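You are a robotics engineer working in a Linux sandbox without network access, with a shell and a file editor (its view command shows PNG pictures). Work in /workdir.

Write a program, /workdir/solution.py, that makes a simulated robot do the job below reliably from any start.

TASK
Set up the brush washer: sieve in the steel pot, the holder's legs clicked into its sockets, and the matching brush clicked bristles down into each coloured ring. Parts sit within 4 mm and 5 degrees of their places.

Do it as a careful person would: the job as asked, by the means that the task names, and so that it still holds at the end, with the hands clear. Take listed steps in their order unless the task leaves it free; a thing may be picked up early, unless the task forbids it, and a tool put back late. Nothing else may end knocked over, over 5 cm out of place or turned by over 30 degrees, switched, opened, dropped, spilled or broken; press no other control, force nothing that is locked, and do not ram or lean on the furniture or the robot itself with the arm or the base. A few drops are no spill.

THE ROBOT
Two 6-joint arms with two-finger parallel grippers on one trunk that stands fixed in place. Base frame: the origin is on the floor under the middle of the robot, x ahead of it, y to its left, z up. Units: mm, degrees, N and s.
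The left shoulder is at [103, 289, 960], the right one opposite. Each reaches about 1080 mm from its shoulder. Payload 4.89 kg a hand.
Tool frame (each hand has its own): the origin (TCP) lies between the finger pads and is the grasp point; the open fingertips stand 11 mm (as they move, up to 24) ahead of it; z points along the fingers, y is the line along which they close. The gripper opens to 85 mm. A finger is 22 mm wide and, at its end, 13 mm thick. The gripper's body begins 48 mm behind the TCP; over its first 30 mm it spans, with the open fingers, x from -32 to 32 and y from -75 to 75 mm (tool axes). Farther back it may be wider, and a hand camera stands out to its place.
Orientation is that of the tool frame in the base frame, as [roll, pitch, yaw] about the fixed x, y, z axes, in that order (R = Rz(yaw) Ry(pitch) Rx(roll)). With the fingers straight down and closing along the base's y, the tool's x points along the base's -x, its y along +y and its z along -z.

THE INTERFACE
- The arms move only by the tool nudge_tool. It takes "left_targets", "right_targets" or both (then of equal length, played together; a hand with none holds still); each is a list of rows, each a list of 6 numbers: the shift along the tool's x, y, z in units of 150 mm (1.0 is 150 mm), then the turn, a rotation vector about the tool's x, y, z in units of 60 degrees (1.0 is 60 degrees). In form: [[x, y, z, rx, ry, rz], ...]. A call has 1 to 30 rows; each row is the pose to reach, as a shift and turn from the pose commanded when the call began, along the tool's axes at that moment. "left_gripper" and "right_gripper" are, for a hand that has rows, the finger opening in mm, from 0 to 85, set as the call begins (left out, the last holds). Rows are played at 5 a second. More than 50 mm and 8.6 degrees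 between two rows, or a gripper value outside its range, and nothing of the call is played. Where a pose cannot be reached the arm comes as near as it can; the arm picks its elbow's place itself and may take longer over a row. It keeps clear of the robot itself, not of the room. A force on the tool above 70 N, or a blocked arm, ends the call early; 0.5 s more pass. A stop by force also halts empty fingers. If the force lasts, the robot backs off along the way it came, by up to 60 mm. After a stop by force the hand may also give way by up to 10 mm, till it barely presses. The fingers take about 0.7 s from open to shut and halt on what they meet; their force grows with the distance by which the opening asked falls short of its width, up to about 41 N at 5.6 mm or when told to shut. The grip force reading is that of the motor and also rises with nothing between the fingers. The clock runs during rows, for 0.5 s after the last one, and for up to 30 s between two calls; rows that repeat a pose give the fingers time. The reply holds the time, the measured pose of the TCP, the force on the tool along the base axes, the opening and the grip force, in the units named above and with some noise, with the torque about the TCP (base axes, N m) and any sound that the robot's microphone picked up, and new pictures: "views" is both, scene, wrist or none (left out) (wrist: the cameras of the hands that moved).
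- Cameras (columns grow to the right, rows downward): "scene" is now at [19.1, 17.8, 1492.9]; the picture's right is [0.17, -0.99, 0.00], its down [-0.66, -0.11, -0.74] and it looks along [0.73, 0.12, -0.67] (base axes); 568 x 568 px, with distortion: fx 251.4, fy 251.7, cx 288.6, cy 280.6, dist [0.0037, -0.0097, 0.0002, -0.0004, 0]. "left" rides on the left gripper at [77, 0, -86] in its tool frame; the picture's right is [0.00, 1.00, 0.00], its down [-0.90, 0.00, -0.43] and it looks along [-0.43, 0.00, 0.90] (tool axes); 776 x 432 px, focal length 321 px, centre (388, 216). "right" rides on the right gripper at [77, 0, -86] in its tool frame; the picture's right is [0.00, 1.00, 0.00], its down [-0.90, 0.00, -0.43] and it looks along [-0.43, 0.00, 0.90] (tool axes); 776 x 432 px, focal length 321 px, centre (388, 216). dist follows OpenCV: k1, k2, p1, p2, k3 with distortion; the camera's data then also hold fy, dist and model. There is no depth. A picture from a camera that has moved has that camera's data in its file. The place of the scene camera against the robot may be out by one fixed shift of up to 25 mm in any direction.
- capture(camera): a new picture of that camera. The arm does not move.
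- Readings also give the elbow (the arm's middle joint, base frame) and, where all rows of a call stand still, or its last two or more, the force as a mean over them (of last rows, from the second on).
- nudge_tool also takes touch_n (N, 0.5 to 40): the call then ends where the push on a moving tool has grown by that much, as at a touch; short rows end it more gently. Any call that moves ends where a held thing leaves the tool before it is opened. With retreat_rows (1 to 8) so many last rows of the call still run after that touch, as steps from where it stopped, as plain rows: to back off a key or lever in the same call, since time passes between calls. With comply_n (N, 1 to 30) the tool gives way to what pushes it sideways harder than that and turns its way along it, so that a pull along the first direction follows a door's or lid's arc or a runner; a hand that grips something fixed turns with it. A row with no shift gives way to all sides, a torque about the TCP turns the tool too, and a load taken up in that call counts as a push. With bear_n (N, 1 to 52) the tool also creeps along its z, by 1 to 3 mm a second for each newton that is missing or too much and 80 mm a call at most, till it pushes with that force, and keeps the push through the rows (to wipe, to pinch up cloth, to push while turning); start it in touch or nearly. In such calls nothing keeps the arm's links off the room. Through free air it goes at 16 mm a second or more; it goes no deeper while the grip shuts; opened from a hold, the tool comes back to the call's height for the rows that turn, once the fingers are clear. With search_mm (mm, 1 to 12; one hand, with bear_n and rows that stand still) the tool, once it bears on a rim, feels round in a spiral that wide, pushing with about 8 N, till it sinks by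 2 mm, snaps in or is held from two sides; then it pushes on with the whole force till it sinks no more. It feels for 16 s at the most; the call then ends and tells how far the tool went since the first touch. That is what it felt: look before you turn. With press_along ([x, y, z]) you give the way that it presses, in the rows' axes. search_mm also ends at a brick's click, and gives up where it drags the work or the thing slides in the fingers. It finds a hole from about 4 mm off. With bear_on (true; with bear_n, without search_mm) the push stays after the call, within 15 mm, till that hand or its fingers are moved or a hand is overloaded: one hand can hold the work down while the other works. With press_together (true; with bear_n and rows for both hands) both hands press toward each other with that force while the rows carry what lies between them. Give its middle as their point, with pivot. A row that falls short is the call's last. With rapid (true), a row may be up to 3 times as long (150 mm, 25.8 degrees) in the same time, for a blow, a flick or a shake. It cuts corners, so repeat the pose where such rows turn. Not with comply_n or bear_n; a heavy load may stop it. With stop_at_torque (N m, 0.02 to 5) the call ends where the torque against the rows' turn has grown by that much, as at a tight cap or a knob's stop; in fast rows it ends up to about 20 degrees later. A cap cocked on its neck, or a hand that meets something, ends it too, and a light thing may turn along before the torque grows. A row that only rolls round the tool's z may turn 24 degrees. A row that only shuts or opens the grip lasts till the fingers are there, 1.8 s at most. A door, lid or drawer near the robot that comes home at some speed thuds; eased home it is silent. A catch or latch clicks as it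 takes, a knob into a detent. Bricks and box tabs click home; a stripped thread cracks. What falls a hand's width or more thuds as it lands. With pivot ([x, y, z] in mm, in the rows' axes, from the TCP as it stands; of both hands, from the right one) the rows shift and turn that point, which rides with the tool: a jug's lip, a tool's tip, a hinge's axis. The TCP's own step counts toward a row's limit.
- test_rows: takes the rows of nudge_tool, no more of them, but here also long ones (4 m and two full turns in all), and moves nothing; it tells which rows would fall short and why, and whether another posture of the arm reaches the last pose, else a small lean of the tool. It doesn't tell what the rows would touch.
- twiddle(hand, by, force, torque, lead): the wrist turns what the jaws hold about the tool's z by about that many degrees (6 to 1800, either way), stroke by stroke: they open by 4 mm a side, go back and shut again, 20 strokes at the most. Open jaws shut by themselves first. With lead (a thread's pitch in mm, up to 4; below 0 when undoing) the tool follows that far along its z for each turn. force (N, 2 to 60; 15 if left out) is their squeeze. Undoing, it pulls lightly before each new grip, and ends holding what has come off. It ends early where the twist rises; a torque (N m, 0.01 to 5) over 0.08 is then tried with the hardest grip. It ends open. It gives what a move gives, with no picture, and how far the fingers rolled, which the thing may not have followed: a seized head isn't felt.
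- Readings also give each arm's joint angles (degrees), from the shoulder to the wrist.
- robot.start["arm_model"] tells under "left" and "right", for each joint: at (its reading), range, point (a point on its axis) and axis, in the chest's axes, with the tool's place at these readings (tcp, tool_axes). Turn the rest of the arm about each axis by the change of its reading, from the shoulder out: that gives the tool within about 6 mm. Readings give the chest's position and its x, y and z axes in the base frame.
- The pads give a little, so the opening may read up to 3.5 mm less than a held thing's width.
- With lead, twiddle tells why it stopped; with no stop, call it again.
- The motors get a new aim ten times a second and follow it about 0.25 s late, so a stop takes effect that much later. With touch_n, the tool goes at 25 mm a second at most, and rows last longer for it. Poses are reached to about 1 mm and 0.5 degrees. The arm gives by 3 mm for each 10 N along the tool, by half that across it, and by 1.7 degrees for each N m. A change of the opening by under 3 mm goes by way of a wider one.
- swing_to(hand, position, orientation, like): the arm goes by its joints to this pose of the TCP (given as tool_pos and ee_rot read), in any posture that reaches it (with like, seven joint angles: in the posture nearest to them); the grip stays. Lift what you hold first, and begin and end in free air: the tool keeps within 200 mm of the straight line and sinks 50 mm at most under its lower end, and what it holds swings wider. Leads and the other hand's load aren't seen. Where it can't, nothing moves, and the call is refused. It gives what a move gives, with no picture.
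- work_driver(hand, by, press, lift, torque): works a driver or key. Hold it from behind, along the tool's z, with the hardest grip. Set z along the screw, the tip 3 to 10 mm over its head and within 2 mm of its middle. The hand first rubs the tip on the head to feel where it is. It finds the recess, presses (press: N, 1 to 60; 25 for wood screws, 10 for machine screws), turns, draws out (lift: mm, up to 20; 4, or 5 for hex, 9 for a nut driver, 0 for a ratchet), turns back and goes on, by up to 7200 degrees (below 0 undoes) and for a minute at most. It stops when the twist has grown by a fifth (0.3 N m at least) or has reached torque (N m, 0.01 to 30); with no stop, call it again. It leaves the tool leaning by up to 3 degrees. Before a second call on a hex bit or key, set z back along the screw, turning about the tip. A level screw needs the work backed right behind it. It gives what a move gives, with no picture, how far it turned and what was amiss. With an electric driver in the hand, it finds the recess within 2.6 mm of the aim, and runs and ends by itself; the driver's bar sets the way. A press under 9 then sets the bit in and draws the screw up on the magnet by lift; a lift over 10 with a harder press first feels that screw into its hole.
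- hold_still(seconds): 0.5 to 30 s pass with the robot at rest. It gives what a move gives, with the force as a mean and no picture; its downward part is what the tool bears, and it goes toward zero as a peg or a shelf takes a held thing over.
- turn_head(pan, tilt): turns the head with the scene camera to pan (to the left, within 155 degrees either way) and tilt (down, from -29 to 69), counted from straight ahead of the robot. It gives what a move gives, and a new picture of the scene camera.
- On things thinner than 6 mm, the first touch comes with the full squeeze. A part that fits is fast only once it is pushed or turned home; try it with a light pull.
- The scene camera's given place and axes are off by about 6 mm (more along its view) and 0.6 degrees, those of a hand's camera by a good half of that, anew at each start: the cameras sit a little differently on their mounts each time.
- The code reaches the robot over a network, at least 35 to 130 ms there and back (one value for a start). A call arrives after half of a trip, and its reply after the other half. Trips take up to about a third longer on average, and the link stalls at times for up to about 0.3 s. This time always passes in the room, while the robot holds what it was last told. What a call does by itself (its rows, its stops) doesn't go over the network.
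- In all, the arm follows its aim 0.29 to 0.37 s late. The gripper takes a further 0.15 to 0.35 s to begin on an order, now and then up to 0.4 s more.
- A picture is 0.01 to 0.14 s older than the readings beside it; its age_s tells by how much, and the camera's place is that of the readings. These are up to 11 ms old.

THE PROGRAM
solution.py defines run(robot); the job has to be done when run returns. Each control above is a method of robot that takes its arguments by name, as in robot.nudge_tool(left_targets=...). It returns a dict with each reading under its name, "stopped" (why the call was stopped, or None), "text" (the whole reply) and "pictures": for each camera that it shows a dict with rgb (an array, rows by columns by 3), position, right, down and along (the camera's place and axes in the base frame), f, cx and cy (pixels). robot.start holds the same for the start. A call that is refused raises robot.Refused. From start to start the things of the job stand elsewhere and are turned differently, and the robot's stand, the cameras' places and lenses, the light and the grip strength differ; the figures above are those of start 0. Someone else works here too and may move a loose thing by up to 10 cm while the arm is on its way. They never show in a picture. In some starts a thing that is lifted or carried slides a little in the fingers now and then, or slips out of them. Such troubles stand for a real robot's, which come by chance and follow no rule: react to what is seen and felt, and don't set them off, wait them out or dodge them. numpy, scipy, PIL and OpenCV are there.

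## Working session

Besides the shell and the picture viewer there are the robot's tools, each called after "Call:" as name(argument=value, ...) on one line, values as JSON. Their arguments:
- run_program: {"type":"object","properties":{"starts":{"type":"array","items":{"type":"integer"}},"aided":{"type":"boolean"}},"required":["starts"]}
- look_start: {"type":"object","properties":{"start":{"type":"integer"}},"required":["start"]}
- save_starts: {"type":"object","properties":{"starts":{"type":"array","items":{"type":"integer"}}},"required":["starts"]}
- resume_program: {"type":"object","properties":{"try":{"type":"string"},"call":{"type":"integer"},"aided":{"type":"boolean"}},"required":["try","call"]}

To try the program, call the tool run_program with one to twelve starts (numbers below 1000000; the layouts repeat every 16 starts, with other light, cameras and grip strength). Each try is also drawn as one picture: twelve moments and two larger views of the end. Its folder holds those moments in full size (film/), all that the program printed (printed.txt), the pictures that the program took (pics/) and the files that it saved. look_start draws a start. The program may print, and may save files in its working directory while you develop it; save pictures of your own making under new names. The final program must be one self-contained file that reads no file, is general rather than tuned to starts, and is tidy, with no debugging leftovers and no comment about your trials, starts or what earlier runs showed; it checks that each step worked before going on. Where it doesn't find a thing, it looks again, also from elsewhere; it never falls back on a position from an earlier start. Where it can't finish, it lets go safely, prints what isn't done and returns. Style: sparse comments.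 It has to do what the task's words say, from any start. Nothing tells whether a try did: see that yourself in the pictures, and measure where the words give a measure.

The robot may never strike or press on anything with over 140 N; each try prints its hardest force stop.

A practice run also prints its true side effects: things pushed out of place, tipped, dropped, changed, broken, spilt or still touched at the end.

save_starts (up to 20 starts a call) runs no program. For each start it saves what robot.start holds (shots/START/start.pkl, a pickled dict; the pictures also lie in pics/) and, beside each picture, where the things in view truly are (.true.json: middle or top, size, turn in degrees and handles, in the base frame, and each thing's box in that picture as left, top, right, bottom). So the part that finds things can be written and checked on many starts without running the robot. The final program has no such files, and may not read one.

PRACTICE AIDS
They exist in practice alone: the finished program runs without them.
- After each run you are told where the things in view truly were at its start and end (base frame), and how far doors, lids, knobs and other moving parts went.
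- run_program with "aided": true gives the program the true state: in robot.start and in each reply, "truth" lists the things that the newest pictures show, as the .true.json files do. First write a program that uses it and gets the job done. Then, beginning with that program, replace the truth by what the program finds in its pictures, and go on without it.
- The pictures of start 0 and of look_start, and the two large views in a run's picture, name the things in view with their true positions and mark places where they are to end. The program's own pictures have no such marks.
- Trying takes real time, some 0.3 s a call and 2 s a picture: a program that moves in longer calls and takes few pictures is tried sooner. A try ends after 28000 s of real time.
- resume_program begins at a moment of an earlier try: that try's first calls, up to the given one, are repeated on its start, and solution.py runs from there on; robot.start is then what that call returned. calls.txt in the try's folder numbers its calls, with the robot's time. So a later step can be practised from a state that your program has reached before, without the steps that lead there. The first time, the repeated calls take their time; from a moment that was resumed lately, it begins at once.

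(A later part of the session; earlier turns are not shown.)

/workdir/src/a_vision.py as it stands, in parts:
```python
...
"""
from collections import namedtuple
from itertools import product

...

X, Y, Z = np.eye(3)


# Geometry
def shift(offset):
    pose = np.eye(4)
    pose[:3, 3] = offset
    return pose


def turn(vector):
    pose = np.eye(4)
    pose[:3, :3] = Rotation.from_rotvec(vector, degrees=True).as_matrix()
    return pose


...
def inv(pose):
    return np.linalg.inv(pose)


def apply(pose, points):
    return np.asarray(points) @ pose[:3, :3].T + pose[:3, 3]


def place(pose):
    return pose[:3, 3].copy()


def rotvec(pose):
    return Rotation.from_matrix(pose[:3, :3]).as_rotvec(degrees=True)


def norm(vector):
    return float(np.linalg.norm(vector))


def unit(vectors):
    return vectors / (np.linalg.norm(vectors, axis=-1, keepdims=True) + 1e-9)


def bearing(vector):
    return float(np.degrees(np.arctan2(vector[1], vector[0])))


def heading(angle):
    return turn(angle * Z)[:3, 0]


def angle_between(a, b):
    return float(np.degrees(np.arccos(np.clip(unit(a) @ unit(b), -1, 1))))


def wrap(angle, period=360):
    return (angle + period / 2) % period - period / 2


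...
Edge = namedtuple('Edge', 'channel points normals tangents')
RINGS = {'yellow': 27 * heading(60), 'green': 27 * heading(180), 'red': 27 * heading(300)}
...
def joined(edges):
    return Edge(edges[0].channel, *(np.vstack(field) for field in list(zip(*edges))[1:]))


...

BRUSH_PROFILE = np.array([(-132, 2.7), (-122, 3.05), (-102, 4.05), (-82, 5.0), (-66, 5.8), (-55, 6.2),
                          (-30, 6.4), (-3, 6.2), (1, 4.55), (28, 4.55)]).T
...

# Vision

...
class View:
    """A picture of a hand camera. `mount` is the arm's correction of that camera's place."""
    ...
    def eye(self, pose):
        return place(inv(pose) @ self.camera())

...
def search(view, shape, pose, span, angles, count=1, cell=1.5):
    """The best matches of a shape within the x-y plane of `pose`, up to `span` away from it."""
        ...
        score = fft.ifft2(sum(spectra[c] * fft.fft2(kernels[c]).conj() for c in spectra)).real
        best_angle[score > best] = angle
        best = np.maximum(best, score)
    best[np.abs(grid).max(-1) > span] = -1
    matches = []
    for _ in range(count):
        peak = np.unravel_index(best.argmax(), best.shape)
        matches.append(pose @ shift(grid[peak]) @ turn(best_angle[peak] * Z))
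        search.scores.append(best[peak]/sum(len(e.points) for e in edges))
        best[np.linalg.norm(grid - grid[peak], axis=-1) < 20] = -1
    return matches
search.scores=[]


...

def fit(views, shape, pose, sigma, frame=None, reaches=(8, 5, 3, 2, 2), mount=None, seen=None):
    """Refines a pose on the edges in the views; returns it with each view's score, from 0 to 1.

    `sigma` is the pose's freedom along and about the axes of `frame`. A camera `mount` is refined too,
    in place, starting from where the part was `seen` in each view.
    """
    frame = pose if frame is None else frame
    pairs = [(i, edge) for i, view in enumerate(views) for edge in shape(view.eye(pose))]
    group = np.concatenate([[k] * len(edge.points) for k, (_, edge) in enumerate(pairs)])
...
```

View /tmp/m.png

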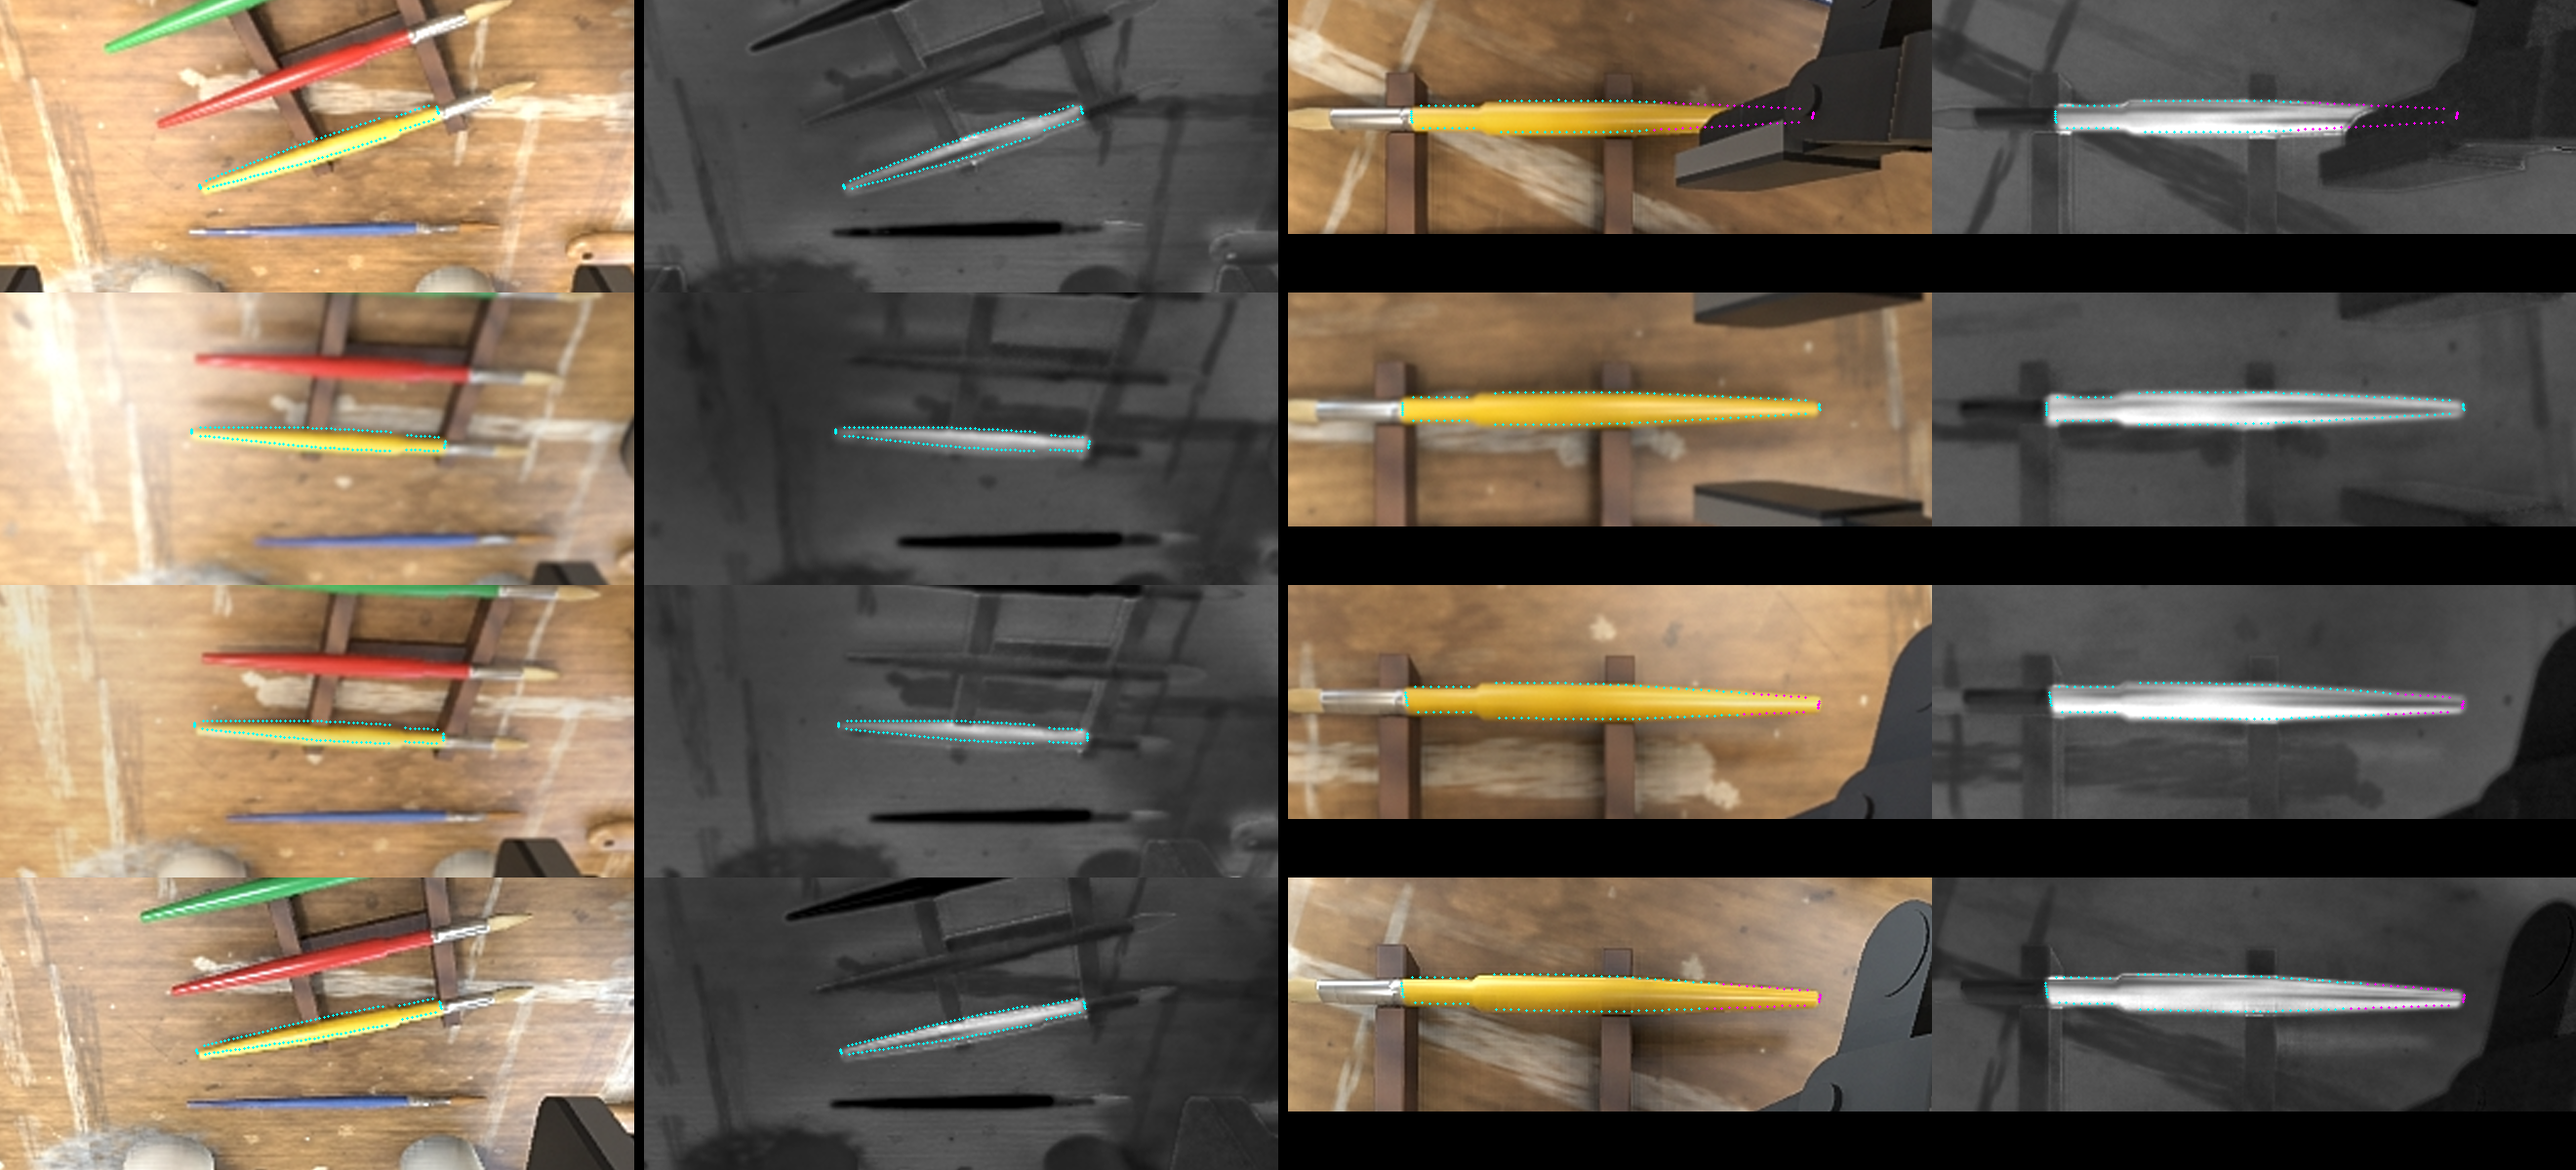

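```bash
cd /workdir/src && python - <<'E'
s=open('a_vision.py').read()
a=s.index('BRUSH_PROFILE ='); b=s.index('# Vision')
s=s[:a]+'''BRUSH_PROFILE = np.array([(-132, 2.9), (-122, 3.3), (-102, 4.3), (-82, 5.2), (-66, 6), (-55, 6.4), (-30, 6.5),
                          (-3, 6.4), (1, 4.8), (29, 4.8), (31, 3.4), (62, 3.2)]).T


def brush_edges(colour):
    """Origin on the axis at the shoulder that seats in the ring, x toward the bristles."""
    def edges(eye):
        side = unit(np.cross(X, eye))

        def flanks(channel, stations, outward):
            radius = np.interp(stations, *BRUSH_PROFILE)[:, None]
            rows = np.ones_like(radius)
            return joined([Edge(channel, stations[:, None] * X + k * radius * side, k * outward * side * rows,
                                X * rows) for k in (-1, 1)])

        across = np.linspace(-.5, .5, 7)[:, None]
        rows = np.ones_like(across)
        ends = joined([Edge(colour, at * X + width * across * side, -np.sign(at) * X * rows, side * rows)
                       for at, width in ((29.3, 4.5), (-135.5, 2.5))])
        return [flanks(colour, np.r_[-130:-4:3., 4:28:3.], -1), flanks('yellow', np.r_[34:60:3.], 1), ends]
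    return edges


# `heights`: where a part's origin may lie above the table; `need`: the least score of a true match.
Part = namedtuple('Part', 'name shape heights angles need')

POT = Part('pot', pot_edges, (80,), range(0, 120, 4), .45)
SIEVE = Part('sieve', sieve_edges, (15,), (0,), .34)
HOLDER = Part('holder', holder_edges, (68, 123, 148), range(0, 360, 5), .55)
BRUSHES = {colour: Part(f'{colour} brush', brush_edges(colour), (16,), range(0, 360, 3), .48) for colour in RINGS}


'''+s[b:]
s=s.replace("reaches=(8, 5, 3, 2, 2)","reaches=(8, 7, 5, 4, 3, 2, 2)")
s=s.replace("        search.scores.append(best[peak]/sum(len(e.points) for e in edges))\n","").replace("search.scores=[]\n","")
s+='''

def best_fit(views, part, guesses, sigma, frame=None):
    """The best pose that the guesses lead to, and its score in the view that shows it worst."""
    fits = [fit(views, part.shape, guess, sigma, frame) for guess in guesses]
    pose, scores = max(fits, key=lambda result: result[1].min())
    return pose, scores.min()


def detect(view, part, around, span, cell):
    """Looks for a part that rests within `span` of a place; returns its pose or None."""
    guesses = [guess for height in part.heights for guess in search(
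        view, part.shape, shift([*around[:2], TABLE + height]), span, part.angles, 3, cell)]
    pose, score = best_fit([view], part, guesses, (6, 6, 2, .2, .2, 5))
    return pose if score > part.need else None
'''
s=s.replace("X, Y, Z = np.eye(3)\n","X, Y, Z = np.eye(3)\nTABLE = 800\n")
open('a_vision.py','w').write(s)
E
cat > b_arm.py <<'E'


# The arms

class Trouble(Exception):
    """A step did not go as it should."""


def facing(angle, tilt):
    """Fingers down with the camera behind them as seen along `angle`, then tilted forward."""
    return turn(angle * Z) @ turn(-tilt * Y) @ np.diag([-1., 1, -1, 1])


def path(start, goal, step=40, pivot=(0, 0, 0)):
    """Poses along which the tool's point `pivot` goes in a straight line."""
    spin = rotvec(inv(start) @ goal)
    a, b = apply(start, pivot), apply(goal, pivot)
    length = norm(b - a) + np.radians(norm(spin)) * norm(pivot)
    count = int(max(length / step, norm(spin) / 7)) + 1
    poses = [start @ turn(spin * (i + 1) / count) for i in range(count)]
    return [shift(a + (b - a) * (i + 1) / count - apply(pose, pivot)) @ pose for i, pose in enumerate(poses)]


class Arm:
    JOINTS = [0, 1, 3, 4, 5, 6]

    def __init__(self, robot, side, sounds):
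        self.robot, self.side, self.sounds = robot, side, sounds
        model = robot.start['arm_model'][side]
        chest = shift(robot.start['chest position'])
        chest[:3, :3] = np.transpose(robot.start['chest axes'])
        self.zero, self.limits, points, axes = (
            np.array(model[key], float)[self.JOINTS] for key in ('at', 'range', 'point', 'axis'))
        self.points, self.axes = apply(chest, points), axes @ chest[:3, :3].T
        tool = shift(model['tcp'])
        tool[:3, :3] = np.transpose(model['tool_axes'])
        self.tool_at_zero = chest @ tool
        self.mount = np.zeros(6)
        self.obstacles = np.empty((0, 3))
        self.hold = None  # the held part's pose in the tool frame
        self.read(robot.start)

    def read(self, reply):
        self.pose = shift(reply[f'{self.side}_tool_pos'])
        self.pose[:3, :3] = Rotation.from_euler('xyz', reply[f'{self.side}_ee_rot'], degrees=True).as_matrix()
        self.joints = np.array(reply[f'{self.side}_joint angles'], float)[self.JOINTS]
        self.opening = reply[f'{self.side}_grip_width']
        self.load = reply[f'{self.side}_contact_force'][2]
        self.listen(reply)

    def listen(self, reply):
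        self.sounds += re.findall('snap|pop', str(reply.get('heard')))

    def outward(self, point):
        return bearing(point - self.points[0])

    def solve(self, goal, joints):
        for _ in range(30):
            link, points, axes = np.eye(4), [], []
            spins = Rotation.from_rotvec(self.axes * (joints - self.zero)[:, None], degrees=True).as_matrix()
            for point, axis, spin in zip(self.points, self.axes, spins):
                points.append(apply(link, point))
                axes.append(link[:3, :3] @ axis)
                joint = shift(point - spin @ point)
                joint[:3, :3] = spin
                link = link @ joint
            pose = link @ self.tool_at_zero
            error = np.r_[place(goal - pose), 200 * np.radians(rotvec(goal @ inv(pose)))]
            if norm(error) < .5:
                return joints
            jacobian = np.c_[np.cross(axes, place(pose) - points), 200 * np.array(axes)].T
            change = np.degrees(np.linalg.solve(jacobian.T @ jacobian + 100 * np.eye(6), jacobian.T @ error))
            joints = np.clip(joints + change * min(1, 20 / np.abs(change).max()), *self.limits.T)
        return None

    def clear(self, pose, opening):
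        """Whether fingers, links, body and camera keep off the obstacles."""
        seen = apply(inv(pose), self.obstacles)
        x, y, z = seen[:, 0], np.abs(seen[:, 1]), seen[:, 2]
        fingers = (np.abs(x) < 19) & (y < opening / 2 + 21) & (-15 < z) & (z < 31)
        body = (np.abs(x) < 42) & (y < 80) & (-250 < z) & (z < -40)
        links = (np.abs(x) < 28) & (y < opening / 2 + 45) & (-40 <= z) & (z <= -15)
        camera = (0 < x) & (x < 105) & (y < 50) & (-130 < z) & (z < -62)
        return not np.any(fingers | links | body | camera)

    def reaches(self, goals, opening=None, pivot=(0, 0, 0), elbow=10):
        """Whether the arm can go through these poses in turn, with some bend left in its elbow."""
        start, joints = self.pose, self.joints
        margin = np.array([3, 3, min(elbow, joints[2]) - 3, 3, 3, 3])
        for goal in goals:
            for pose in path(start, goal, 30, pivot):
                before, joints = joints, self.solve(pose, joints)
                if (joints is None or np.abs(joints - before).max() > 25
                        or np.any(joints < self.limits[:, 0] + margin) or np.any(joints > self.limits[:, 1] - 3)
                        or not self.clear(pose, opening or self.opening)):
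                    return False
            start = goal
        return True

    def route(self, goals, **how):
        """The goals, preceded if need be by a detour; None where they are out of reach."""
        a, b = place(self.pose), place(goals[0])
        middle = (a + b) / 2
        away = heading(self.outward(middle))
        neutral = facing(self.outward(middle), 20)
        high = [*middle[:2], TABLE + 330] - 110 * away
        for detour in ([], [shift(middle - 40 * away) @ neutral], [shift(60 * Z) @ self.pose, shift(high) @ neutral]):
            if self.reaches(detour + goals, **how):
                return detour + goals
        return None

    def travel(self, goal, pivot=(0, 0, 0)):
        route = self.route([goal], pivot=pivot)
        if route is None:
            raise Trouble(f'the {self.side} hand has no way to where it must go')
        for pose in route:
            self.move(pose, pivot=pivot)

    def move(self, goal, step=40, pivot=(0, 0, 0), touch=None, opening=None, wait=0):
        """Goes straight to the goal; returns whether a touch ended the move before it."""
        poses = path(self.pose, goal, step, pivot) + [goal] * wait
        for i in range(0, len(poses), 30):
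            steps = [inv(self.pose) @ pose for pose in poses[i:i + 30]]
            order = {f'{self.side}_targets': [np.r_[place(s) / 150, rotvec(s) / 60].tolist() for s in steps]}
            if opening is not None:
                order[f'{self.side}_gripper'] = opening
            if touch:
                order['touch_n'] = touch
            reply = self.robot.nudge_tool(**order)
            self.read(reply)
            if self.hold is not None and self.opening < 5:
                self.hold = None
                raise Trouble('the part slipped out of the fingers')
            if touch and 'changed by as much' in (reply['stopped'] or ''):
                return True
            if reply['stopped'] or 'out of reach' in reply['text']:
                raise Trouble(reply['stopped'] or f'the {self.side} arm fell short')
        return False

    def settle(self, goal, tolerance=.7):
        for _ in range(5):
            if norm(place(goal - self.pose)) < tolerance:
                break
            self.move(goal, 10)

    def fingers(self, opening):
        if opening:
            self.hold = None
        if abs(opening - self.opening) > 3:
            self.move(self.pose, opening=opening, wait=5)

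    def look(self):
        reply = self.robot.capture(camera=self.side)
        self.listen(reply)
        return View(reply['pictures'][self.side], self.pose, self.opening, self.mount)

    def look_at(self, target, distance, turns):
        """Looks at a point from the first that is in reach of these (heading, tilt) pairs."""
        for angle, tilt in turns:
            hand = facing(angle, tilt)
            pose = shift(target - apply(hand, CAMERA + distance * SIGHT)) @ hand
            pose = shift(apply(hand, SIGHT) / apply(hand, SIGHT)[2] * max(0, LOWEST - pose[2, 3])) @ pose
            if self.route([pose]):
                self.travel(pose)
                self.move(pose)
                return self.look()
        raise Trouble(f'the {self.side} hand cannot get a view')
E
python - <<'E'
s=open('/workdir/src/a_vision.py').read()
s=s.replace("from collections import namedtuple","import re\nfrom collections import namedtuple")
s=s.replace("TABLE = 800\n","TABLE = 800\nLOWEST = TABLE + 165  # an empty hand at this height is above all that stands on the table\nCAMERA, SIGHT = np.array([77, 0, -86.]), np.array([-.43, 0, .903])  # in the tool frame\n")
open('/workdir/src/a_vision.py','w').write(s)
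E
```

```text
(no output)
```

```bash
cd /workdir/src && python - <<'E'
s=open('a_vision.py').read()
s=s.replace("Part = namedtuple('Part', 'name shape heights angles need')","Part = namedtuple('Part', 'name shape heights angles need')")
s=s.replace("SIEVE = Part('sieve', sieve_edges, (15,)","SIEVE = Part('sieve', sieve_edges, (14, 18)").replace("brush_edges(colour), (16,)","brush_edges(colour), (18, 6)")
a=s.index('def detect(')
s=s[:a]+'''def detect(view, part, around, span, cell):
    """Looks for a part that rests within `span` of a place; returns its pose or None."""
    guesses = [guess for height in part.heights for guess in search(
        view, part.shape, shift([*around[:2], TABLE + height]), span, part.angles, 3, cell)]
    pose, score = best_fit([view], part, guesses, (6, 6, 3, .1, .1, 5))
    if score < part.need:
        return None
    rise = min((TABLE + height - pose[2, 3] for height in part.heights), key=abs)
    ray = place(view.camera() - pose)
    return shift(ray * rise / ray[2]) @ pose if abs(rise) < 5 else pose
'''
open('a_vision.py','w').write(s)
E
cat > c_job.py <<'E'


# The job

SIEVE_SEAT, HOLDER_SEAT = TABLE + 18, TABLE + 123
BRUSH_TIP, BRUSH_GRIP, BRUSH_END = 88, -80, -135
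SURVEY = {'left': [(650, 350), (700, 550), (700, 150), (560, 350)],
          'right': [(650, -130), (700, 0), (700, -330), (560, -130)]}
PARK = {'left': (600, 520), 'right': (600, -300)}
TRIES = 7


def raised(pose, height):
    return shift(height * Z) @ pose


def overview(spot):
    return shift([*spot, TABLE + 330]) @ facing(0, 15)


class Job:
    def __init__(self, robot):
        self.sounds = []
        self.left, self.right = Arm(robot, 'left', self.sounds), Arm(robot, 'right', self.sounds)
        self.known = {}  # where each part was last seen
        self.clicked = set()
        self.standing = set()  # colours of the rings that have a brush in them
        self.trail = []  # poses that the held part has been carried through
        self.approach = 0  # heading along which the right hand brings the brushes

    # Finding things

    def look_closely(self, arm, part, pose):
        outward, target = arm.outward(place(pose)), place(pose)
        angles = [outward]
        if part in BRUSHES.values():
            target = apply(pose, -50 * X)
            angles.insert(0, outward + wrap(bearing(pose[:3, 0]) + 90 - outward, 180))
        return arm.look_at(target, 205, [(angle, tilt) for tilt in (0, 10, 20, 30, 40) for angle in angles])

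    def locate(self, arm, part):
        """Looks where the part was last seen, then over the whole table; returns its pose and the view."""
        for spot in [None] + SURVEY[arm.side]:
            pose = self.known.get(part)
            if spot:
                arm.travel(overview(spot))
                pose = detect(arm.look(), part._replace(need=.8 * part.need), np.add(spot, (150, 0)), 330, 1.5)
            for _ in range(3):
                if pose is None:
                    break
                view, expected = self.look_closely(arm, part, pose), pose
                pose = detect(view, part, place(pose), 140, 1.1)
                if pose is not None and norm(place(pose - expected)) < 25:
                    self.known[part] = pose
                    return pose, view
        raise Trouble(f'the {part.name} is not to be seen')

    def track(self, view, part):
        """Updates the pose of a part that should be standing where it was."""
        pose, score = best_fit([view], part, [self.known[part]], (3, 3, .05, .05, .05, 2))
        if score < .8 * part.need:
            pose = detect(view, part, place(self.known[part]), 140, 1.1)
        if pose is None:
            raise Trouble(f'the {part.name} is no longer where it was')
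        self.known[part] = pose
        return pose

    def calibrate(self, arm, lean, views=()):
        """Measures how the hand's camera sits on its mount, from views all round the holder."""
        pose = self.known[HOLDER]
        outward = arm.outward(place(pose))
        views, seen = list(views), [pose] * len(views)
        for side, tilt, distance in ((0, 0, 190), (-45, 20, 230), (0, 25, 300), (45, 20, 210)):
            view = arm.look_at(place(pose), distance, [(outward + share * side, tilt + lean + more)
                                                       for share in (1, .5) for more in (0, 10, 20)])
            guesses = search(view, HOLDER.shape, pose, 25, range(-8, 9, 4), cell=1)
            found, score = best_fit([view], HOLDER, guesses, (5, 5, 5, .5, .5, 3))
            if score > .85 * HOLDER.need:
                views.append(view)
                seen.append(found)
        if len(views) >= 4:
            pose, scores = fit(views, HOLDER.shape, pose, (8, 8, .2, .05, .05, 4),
                               reaches=(30, 12, 6, 3, 2, 2), mount=arm.mount, seen=seen)
            if scores.min() > .85 * HOLDER.need:
                self.known[HOLDER] = pose
                return
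        arm.mount[:] = 0
        raise Trouble('the views of the holder disagree')

    # Handling

    def pick(self, arm, part, pose, view, plan, hover, opening, freedom):
        """Grips the part as `plan` says, checking on the way down that it is still there."""
        grasp, _ = plan(pose)
        arm.fingers(opening)
        arm.travel(raised(grasp, hover))
        arm.move(raised(grasp, hover))
        pose, score = best_fit([view, arm.look()], part, [pose], freedom)
        if score < .85 * part.need:
            raise Trouble(f'the {part.name} has moved')
        grasp, seat = plan(pose)
        arm.travel(raised(grasp, 50))
        if arm.move(raised(grasp, 4), 5, touch=6):
            raise Trouble(f'something is in the way at the {part.name}')
        arm.settle(grasp)
        found, score = best_fit([arm.look()], part, [pose], (2, 2, 2, .5, .5, 2))
        if score < .7 * part.need or norm(place(found - pose)) > 6:
            raise Trouble(f'the {part.name} has moved')
        arm.fingers(0)
        if not 7 < arm.opening < 19:
            raise Trouble(f'the fingers did not close on the {part.name}')
        arm.hold = shift(place(inv(arm.pose) @ grasp) * (1, 0, 1)) @ inv(grasp) @ pose
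        self.known[part], self.trail = pose, [pose]
        return seat

    def carry(self, arm, pose, pivot=(0, 0, 0)):
        """Brings the held part to a pose, with its point `pivot` going straight."""
        arm.travel(pose @ inv(arm.hold), apply(arm.hold, pivot))
        self.trail.append(pose)

    def home(self):
        return self.sounds[-1:] == ['snap']

    def press_home(self, arm, seat, force):
        """Lowers the held part until it clicks or bears `force`; returns whether it is down in its seat."""
        self.sounds.clear()
        touched = False
        for _ in range(50):
            gap = (arm.pose @ arm.hold)[2, 3] - seat[2, 3]
            if self.home() or gap < -7 or arm.load > (force if gap < 5 else 7):
                return self.home() or abs(gap) < 5
            if gap > 10 and not touched:
                touched = arm.move(raised(arm.pose, -min(gap - 7, 25)), 4, touch=5)
            else:
                arm.move(raised(arm.pose, -2.5), 1.5)
        return False

    def release(self, arm, part, opening):
        """Opens while pressing lightly, since the least pull undoes a click."""
        for _ in range(4):
            if 3 < arm.load < 9:
                break
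            arm.move(raised(arm.pose, np.clip((arm.load - 5.5) / 2.3, -2, 6)), 2)
        arm.fingers(opening)
        arm.move(arm.pose @ shift(-15 * Z), 8)
        arm.move(arm.pose @ shift(-75 * Z), 25)
        if self.home():
            self.clicked.add(part)

    def put_back(self, arm):
        with suppress(Trouble):
            for pose in self.trail[:0:-1]:
                arm.travel(pose @ inv(arm.hold))
            arm.travel(raised(self.trail[0], 25) @ inv(arm.hold))
        if arm.hold is not None:
            arm.move(raised(arm.pose, self.trail[0][2, 3] - 4 - (arm.pose @ arm.hold)[2, 3]), 5, touch=4)

    def recover(self):
        """Sets down what is still held and draws the hands out of the way."""
        for arm in (self.left, self.right):
            if arm.hold is not None:
                with suppress(Trouble):
                    self.put_back(arm)
            with suppress(Trouble):
                arm.fingers(max(32, min(arm.opening, 85)))
                if arm.pose[2, 3] < LOWEST - 5 or not arm.clear(arm.pose, 85):
                    arm.move(arm.pose @ shift(-60 * Z), 20)
                    arm.move(raised(arm.pose, max(0, LOWEST - arm.pose[2, 3])))

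    def persist(self, step, *args):
        """Repeats a step until it reports that it has seen its result."""
        for _ in range(TRIES):
            try:
                if step(*args):
                    return True
            except Trouble as trouble:
                print(f'Trouble: {trouble}')
                self.recover()
        return False

    # Sieve and holder

    def plan_upright(self, pose, seat, grip, depth, lift):
        """The least leaning grasp that the left arm can carry to the seat, in any of its three turns."""
        arm, options = self.left, []
        for tilt, off in product((0, 10, 20, 30, 40), range(-45, 46, 15)):
            tools, cost = [], tilt + .7 * abs(off)
            for end in (pose, seat):
                outward = arm.outward(place(end))
                aside = wrap(bearing(end[:3, 0]) + 180 + off - outward, 120)
                tools.append(shift(apply(end, (grip + .15 * tilt) * Z)) @ facing(outward + aside, tilt)
                             @ shift(-depth * Z))
                cost += .1 * abs(aside)
            options.append((cost, *tools))
        for elbow in (25, 12):
            for _, grasp, goal in sorted(options, key=lambda option: option[0]):
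                lifted = raised(grasp, goal[2, 3] + lift - grasp[2, 3])
                if arm.route([raised(grasp, 70), grasp, lifted, raised(goal, lift), goal], elbow=elbow):
                    return grasp, bearing((goal @ inv(grasp) @ pose)[:3, 0])
        raise Trouble('no grasp is within reach')

    def measure_upright(self, part, view, depth):
        """Measures how the part hangs in the left hand, where it may have slid or swung."""
        arm = self.left
        frame = arm.pose @ shift(depth * Z)
        pose, sigma = arm.pose @ arm.hold, (4, .7, 4, 1, 6, 3)
        found, score = best_fit([view], part, [pose], sigma, frame)
        if score < 1.12 * part.need:
            slides = [frame @ shift(down * Z) @ turn(swing * Y) @ inv(frame) @ pose
                      for down in (0, 7) for swing in range(-27, 28, 3)]
            found, score = best_fit([view], part, slides, sigma, frame)
        if score < .85 * part.need:
            raise Trouble(f'the {part.name} cannot be made out in the hand')
        arm.hold = inv(arm.pose) @ found

    def bring_to_pot(self, part, pose, view, height, grip, depth, lift, entry, force):
        """Picks up the sieve or the holder and seats it on the pot's axis at `height`."""
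        arm = self.left

        def seat(angle):
            pot = self.known[POT]
            if part is HOLDER:
                angle += wrap(bearing(pot[:3, 0]) - angle, 120)
            return shift([*pot[:2, 3], height]) @ turn(angle * Z)

        first = seat(arm.outward(place(self.known[POT])) + 180)
        angle = self.pick(arm, part, pose, view, lambda at: self.plan_upright(at, first, grip, depth, lift),
                          70, 45, (3, 3, .3, .1, .1, 2))
        pose = self.trail[0]
        arm.move(raised(arm.pose, height + lift - pose[2, 3]), 20)
        self.trail.append(arm.pose @ arm.hold)
        aside = (seat(angle) @ inv(arm.hold))[:3, 1]
        self.carry(arm, shift(120 * np.copysign(1, aside[1]) * aside + lift * Z) @ seat(angle))
        arm.move(arm.pose)
        view = arm.look()
        self.track(view, POT)
        self.measure_upright(part, view, depth)
        self.carry(arm, raised(seat(angle), lift))
        self.known[part] = seat(angle)
        for _ in range(3):
            arm.move(raised(seat(angle), entry) @ inv(arm.hold), 5, touch=5)
            self.measure_upright(part, arm.look(), depth)
            arm.settle(raised(seat(angle), entry) @ inv(arm.hold))
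            if self.press_home(arm, seat(angle), force):
                return self.release(arm, part, 45)
            arm.move(raised(seat(angle), lift) @ inv(arm.hold), 10)
        self.known[part] = pose
        raise Trouble(f'the {part.name} does not go in')

    def prepare(self):
        self.right.travel(overview(PARK['right']))
        self.locate(self.left, HOLDER)
        self.calibrate(self.left, 0)
        return True

    def sieve(self):
        pot, _ = self.locate(self.left, POT)
        pose, view = self.locate(self.left, SIEVE)
        if norm(place(pose - pot)[:2]) < 6:
            return True
        pose = shift(place(pose)) @ turn((self.left.outward(place(pose)) + 180) * Z)
        self.bring_to_pot(SIEVE, pose, view, SIEVE_SEAT, grip=65, depth=8, lift=98, entry=86, force=3)
        return False

    def holder(self):
        pose, view = self.locate(self.left, HOLDER)
        if HOLDER in self.clicked and abs(pose[2, 3] - HOLDER_SEAT) < 3:
            return True
        self.clicked.discard(HOLDER)
        self.bring_to_pot(HOLDER, pose, view, HOLDER_SEAT, grip=12.5, depth=15, lift=54, entry=32, force=35)
        return False

    # Brushes

    def ring(self, colour):
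        """The pose of a brush that is seated in its ring."""
        centre = apply(self.known[HOLDER], RINGS[colour])
        return shift(centre) @ turn((self.approach + 180) * Z) @ turn(90 * Y)

    def mark_obstacles(self):
        holder = self.known[HOLDER]
        points = [apply(holder, 58 * heading(a) - down * Z) for a in range(0, 360, 10) for down in range(8, 120, 12)]
        points += [apply(holder, r * heading(a)) for a in range(0, 360, 15) for r in (20, 42)]
        points += [apply(holder, 20 * Z)]
        points += [apply(self.ring(colour), s * X) for colour in self.standing for s in range(BRUSH_END, 0, 8)]
        self.left.obstacles = self.right.obstacles = np.array(points)

    def watch(self):
        """A view of the left hand's camera across the way that the brushes come, with the holder updated."""
        view = self.left.look()
        self.track(view, HOLDER)
        self.mark_obstacles()
        return view

    def post_watcher(self):
        target = place(self.known[HOLDER]) - 30 * heading(self.approach) + 80 * Z
        self.left.fingers(85)
        self.left.look_at(target, 320, [(self.approach - side, 30) for side in (90, 80, 70, 60)])

    def prepare_brushes(self):
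        _, view = self.locate(self.left, HOLDER)
        self.mark_obstacles()
        self.left.travel(overview(PARK['left']))
        self.calibrate(self.right, 15, [view])
        self.approach = self.right.outward(place(self.known[HOLDER]))
        self.right.travel(overview(SURVEY['right'][0]))
        self.post_watcher()
        return True

    def brush_stations(self, colour):
        """Where the upright brush is first measured, and where it hangs over its ring."""
        over = raised(self.ring(colour), BRUSH_TIP + 38)
        along = heading(self.approach)
        return shift(-(80 + place(over - self.known[HOLDER]) @ along) * along) @ over, over

    def plan_brush(self, pose, colour):
        """A grasp, leaning toward the handle's end, with which the right arm can also seat the brush."""
        axis = pose[:3, 0]
        level = shift(place(pose)) @ turn(bearing(axis) * Z) @ turn(-np.degrees(np.arcsin(axis[2])) * Y)
        room = apply(level, BRUSH_GRIP * X)[2] - TABLE - 1.5
        leans = (25, 15, 35) if room > 11 else (15, 25, 35)
        for elbow, lean, roll in product((22, 12), leans, (0, 10, -10, 20, -20, 30, -30)):
            sin, cos = np.sin(np.radians([lean, 90 - lean]))
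            depth = max(12, 24 - (room - 11 * sin - .3 * abs(roll)) / cos)
            hold = inv(shift(BRUSH_GRIP * X) @ facing(180, -lean) @ shift(-depth * Z))
            grasp = level @ turn(roll * X) @ inv(hold)
            seating = [station @ inv(hold) for station in (*self.brush_stations(colour), self.ring(colour))]
            if depth < 25 and self.right.route([raised(grasp, 120), grasp, raised(grasp, 50),
                                                shift(90 * Z - 40 * axis) @ grasp], opening=32, elbow=elbow):
                with self.right.imagined(overview(SURVEY['right'][0])):
                    if self.right.route(seating, opening=32, elbow=elbow):
                        return grasp, level @ turn(roll * X)
        raise Trouble(f'the {colour} brush cannot be reached')

    def measure_brush(self, part):
        """Measures how the brush sits in the right hand, where it may have slid or swung."""
        arm, view = self.right, self.watch()
        pose = arm.pose @ arm.hold
        frame = shift(apply(pose, BRUSH_GRIP * X) - place(arm.pose)) @ arm.pose
        guesses = [guess @ turn(-90 * X) for guess in
                   search(view, part.shape, pose @ turn(90 * X), 45, range(-36, 37, 2), 2, 1.1)]
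        found, score = best_fit([view], part, [pose] + guesses, (6, .3, 6, .2, 5, .2), frame)
        if score < .7 * part.need:
            raise Trouble(f'the {part.name} cannot be made out in the hand')
        arm.hold = inv(arm.pose) @ found

    def in_ring(self, colour, views):
        part, seat = BRUSHES[colour], self.ring(colour)
        for view in views:
            pose, score = best_fit([view], part, [seat], (3, 1, 1, .1, 2, 2))
            if score > .8 * part.need and norm(place(pose - seat)) < 5 and angle_between(pose[:3, 0], -Z) < 5:
                return True
        return False

    def seat_brush(self, colour):
        arm, part = self.right, BRUSHES[colour]
        pose, view = self.locate(arm, part)
        rolled = self.pick(arm, part, pose, view, lambda at: self.plan_brush(at, colour),
                           120, 32, (5, 3, 6, .1, 4, 2))
        arm.hold = arm.hold @ inv(self.trail[0]) @ rolled
        self.trail = [rolled]
        arm.move(raised(arm.pose, 45), 15)
        self.carry(arm, shift(90 * Z - 40 * rolled[:3, 0]) @ rolled)
        self.carry(arm, self.brush_stations(colour)[0], BRUSH_TIP * X)
        self.measure_brush(part)
        for station in self.brush_stations(colour):
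            self.carry(arm, station)
        for _ in range(4):
            self.measure_brush(part)
            arm.move(raised(self.ring(colour), BRUSH_TIP + 12) @ inv(arm.hold), 10)
            self.measure_brush(part)
            arm.settle(raised(self.ring(colour), BRUSH_TIP + 4) @ inv(arm.hold))
            if self.press_home(arm, self.ring(colour), 14):
                self.release(arm, part, 32)
                self.standing.add(colour)
                return
            arm.move(raised(arm.pose, self.trail[-1][2, 3] - (arm.pose @ arm.hold)[2, 3]), 10)
        raise Trouble(f'the {part.name} does not go in')

    def press_brush(self, colour):
        """Takes a brush that stands loose in its ring by the handle and clicks it home."""
        arm, seat = self.right, self.ring(colour)
        grasp = seat @ shift(BRUSH_GRIP * X) @ facing(180, -25) @ shift(-12 * Z)
        arm.fingers(32)
        self.standing.discard(colour)
        self.mark_obstacles()
        self.standing.add(colour)
        arm.travel(grasp @ shift(-90 * Z))
        if arm.move(grasp, 5, touch=5):
            raise Trouble(f'something is in the way at the {colour} brush')
        arm.settle(grasp)
        arm.fingers(0)
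        arm.hold, self.trail = inv(arm.pose) @ seat, [seat]
        self.press_home(arm, seat, 14)
        self.release(arm, BRUSHES[colour], 32)

    def brush(self, colour):
        part = BRUSHES[colour]
        if self.in_ring(colour, [self.watch(), self.right.look()]):
            self.standing.add(colour)
            if part in self.clicked:
                self.mark_obstacles()
                return True
            self.press_brush(colour)
        else:
            self.standing.discard(colour)
            self.clicked.discard(part)
            self.seat_brush(colour)
        return False

    def do(self):
        """Returns what is left undone."""
        brushes = {colour: f'the {colour} brush is not clicked into its ring' for colour in RINGS}
        if not (self.persist(self.prepare) and self.persist(self.sieve)):
            return ['the sieve is not in the pot', 'the holder is not clicked in', *brushes.values()]
        if not self.persist(self.holder):
            return ['the holder is not clicked in', *brushes.values()]
        if not self.persist(self.prepare_brushes):
            return list(brushes.values())
        farthest_first = sorted(RINGS, key=lambda colour: -place(self.ring(colour)) @ heading(self.approach))
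        return [brushes[colour] for colour in farthest_first if not self.persist(self.brush, colour)]

    def park(self):
        for arm in (self.right, self.left):
            with suppress(Trouble):
                arm.travel(overview(PARK[arm.side]))


def run(robot):
    job = Job(robot)
    undone = job.do()
    job.park()
    print('Not done: ' + '; '.join(undone) if undone else 'The brush washer is set up.')
E
python - <<'E'
s=open('/workdir/src/a_vision.py').read()
s=s.replace("from itertools import product","from contextlib import suppress\nfrom copy import copy\nfrom itertools import product")
open('/workdir/src/a_vision.py','w').write(s)
s=open('/workdir/src/c_job.py').read()
s=s.replace("""            if depth < 25 and self.right.route([raised(grasp, 120), grasp, raised(grasp, 50),
                                                shift(90 * Z - 40 * axis) @ grasp], opening=32, elbow=elbow):
                with self.right.imagined(overview(SURVEY['right'][0])):
                    if self.right.route(seating, opening=32, elbow=elbow):
                        return grasp, level @ turn(roll * X)
""","""            taking = [raised(grasp, 120), grasp, raised(grasp, 45), shift(90 * Z - 40 * axis) @ grasp]
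            _, loaded = self.right.route(taking, 32, elbow)
            if depth < 25 and loaded and loaded.route(seating, 32, elbow)[1]:
                return grasp, level @ turn(roll * X)
""")
s=s.replace("raised(goal, lift), goal], elbow=elbow):","raised(goal, lift), goal], 45, elbow)[1]:")
open('/workdir/src/c_job.py','w').write(s)
s=open('/workdir/src/b_arm.py').read()
a=s.index('    def reaches('); b=s.index('    def move(')
s=s[:a]+'''    def after(self, goals, opening, elbow, pivot):
        """A copy of the arm as it would be after going through these poses, or None if it cannot."""
        arm = copy(self)
        margin = np.array([3, 3, min(elbow, self.joints[2]) - 3, 3, 3, 3])
        for goal in goals:
            for pose in path(arm.pose, goal, 30, pivot):
                joints = self.solve(pose, arm.joints)
                if (joints is None or np.abs(joints - arm.joints).max() > 25 or not self.clear(pose, opening)
                        or np.any(joints < self.limits[:, 0] + margin) or np.any(joints > self.limits[:, 1] - 3)):
                    return None
                arm.pose, arm.joints = pose, joints
        return arm

    def route(self, goals, opening, elbow=10, pivot=(0, 0, 0)):
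        """The goals, preceded by a detour if need be, and the arm after them; or None twice."""
        middle = place(self.pose + goals[0]) / 2
        away, neutral = heading(self.outward(middle)), facing(self.outward(middle), 20)
        low, high = shift(middle - 40 * away) @ neutral, shift([*middle[:2], TABLE + 330] - 110 * away) @ neutral
        for detour in ([], [low], [shift(60 * Z) @ self.pose, high]):
            arm = self.after(detour + goals, opening, elbow, pivot)
            if arm:
                return detour + goals, arm
        return None, None

    def travel(self, goal, pivot=(0, 0, 0)):
        route, _ = self.route([goal], self.opening, pivot=pivot)
        if route is None:
            raise Trouble(f'the {self.side} hand has no way to where it must go')
        for pose in route:
            self.move(pose, pivot=pivot)

'''+s[b:]
s=s.replace("if self.route([pose]):","if self.route([pose], self.opening)[1]:")
open('/workdir/src/b_arm.py','w').write(s)
E
cat > d_debug.py <<'E'


# ---- development tail ----
import pickle, sys, time, traceback
np.set_printoptions(precision=1, suppress=True, linewidth=200)
DBG = []
def dbg(*a): DBG.append(' '.join(str(x) for x in a))
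def caller(skip=()):
    f = sys._getframe(2); out = []
    while f and f.f_code.co_name not in ('persist', 'run', '_run', 'do'):
        if f.f_code.co_name not in ('move', 'wrapped', '<listcomp>'): out.append(f.f_code.co_name)
        f = f.f_back
    return '<'.join(out[:3])
class Rec:
    def __init__(s, robot): s.r = robot; s.start = robot.start; s.Refused = robot.Refused; s.log = [('start', {}, s.slim(robot.start))]
    def slim(s, r): return {**r, 'pictures': {k: {**p, 'rgb': cv2.imencode('.png', p['rgb'])[1]} for k, p in r.get('pictures', {}).items()}}
    def __getattr__(s, name):
        def call(**kw):
            r = getattr(s.r, name)(**kw); s.log.append((name, kw, s.slim(r))); n = len(s.log) - 1
            if name == 'capture': dbg(f'#{n} pic', kw['camera'], caller())
            else:
                h = 'left' if 'left_targets' in kw else 'right'
                dbg(f'#{n} t{r["time_s"]:.0f}', h[0], caller(), r[h + '_tool_pos'], np.round(r[h + '_ee_rot']).astype(int), 'F', r[h + '_contact_force'], 'w', r[h + '_grip_width'], r.get('heard') or '', (r['stopped'] or '')[:60])
            return r
        return call
def _p(pose): return f'{place(pose)} yaw {bearing(pose[:3, 0]):.1f} xz {np.degrees(np.arcsin(np.clip(pose[2, 0], -1, 1))):.1f}'
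_best_fit, _fit, _run = best_fit, fit, run
def best_fit(views, part, guesses, sigma, frame=None):
    pose, score = _best_fit(views, part, guesses, sigma, frame)
    dbg('   fit', caller(), part.name, f'n{len(guesses)} score {score:.2f}', _p(pose), 'moved', np.array(place(pose - guesses[0])), f'{norm(rotvec(inv(guesses[0]) @ pose)):.1f}')
    HOOK(views, part, pose, score, caller())
    return pose, score
def HOOK(*a): pass
def fit(*a, **k):
    r = _fit(*a, **k)
    if k.get('mount') is not None: dbg('   CAL', np.round(k['mount'], 2).tolist(), np.round(r[1], 2).tolist(), _p(r[0]))
    return r
_print = print
def print(*a): dbg('PRINT', *a); _print(*a)
def run(robot):
    rec = Rec(robot); t = time.process_time()
    try: _run(rec)
    except Exception: print(traceback.format_exc()[-900:])
    _print('calls', len(rec.log), 'cpu', round(time.process_time() - t))
    open('dbg.txt', 'w').write('\n'.join(DBG) + '\n'); pickle.dump(rec.log, open('log.pkl', 'wb'))
E
cat > ../dev/build.sh <<'E'
#!/bin/bash
cd /workdir/src
if [ "$1" = final ]; then cat a_vision.py b_arm.py c_job.py > ../solution.py; else cat a_vision.py b_arm.py c_job.py d_debug.py > ../solution.py; fi
python -c "import ast;ast.parse(open('/workdir/solution.py').read())" && wc -l ../solution.py
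E
chmod +x ../dev/build.sh && ../dev/build.sh && cd .. && python -c "import solution"
```

```text
954 ../solution.py
```

Call:
run_program(starts=[20])

```text
start 20: the program ran to its end; ended at 405 s after 251 calls; force stops 0; side effects: none; picture: runs/006_start20/film.png
truly, at the start (base frame, mm): steel pot middle [789.0, 102.0, 840.0], turned 84.0 degrees; round sieve middle [832.0, 304.0, 845.0], turned -30.0 degrees; brush holder middle [841.0, 463.0, 844.0], turned -54.0 degrees; red bristle brush middle [775.0, -135.0, 818.0], turned -171.0 degrees; yellow bristle brush middle [835.0, -125.0, 818.0], turned -171.0 degrees; green bristle brush middle [716.0, -144.0, 818.0], turned -171.0 degrees; brush rest middle [773.0, -121.0, 809.0], turned -81.0 degrees; gesso tub lid middle [1030.0, 370.0, 884.0], turned 0.0 degrees
truly, at the end (base frame, mm): steel pot middle [789.0, 102.0, 840.0], turned 84.0 degrees; round sieve middle [796.0, 102.0, 849.0], turned -44.0 degrees; brush holder middle [802.0, 109.0, 900.0], turned -36.0 degrees; red bristle brush middle [823.0, 99.0, 946.0], turned 26.0 degrees; yellow bristle brush middle [785.0, 126.0, 946.0], turned 28.0 degrees; green bristle brush middle [780.0, 80.0, 946.0], turned 23.0 degrees; brush rest middle [774.0, -121.0, 809.0], turned -81.0 degrees
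truly, parts that move: orange clamp lever turns from 2 (shut) to 48 (open) degrees: 1.5 at the start, 1.5 to 1.5 on the way, 1.5 at the end
The brush washer is set up.
calls 252 cpu 104
```

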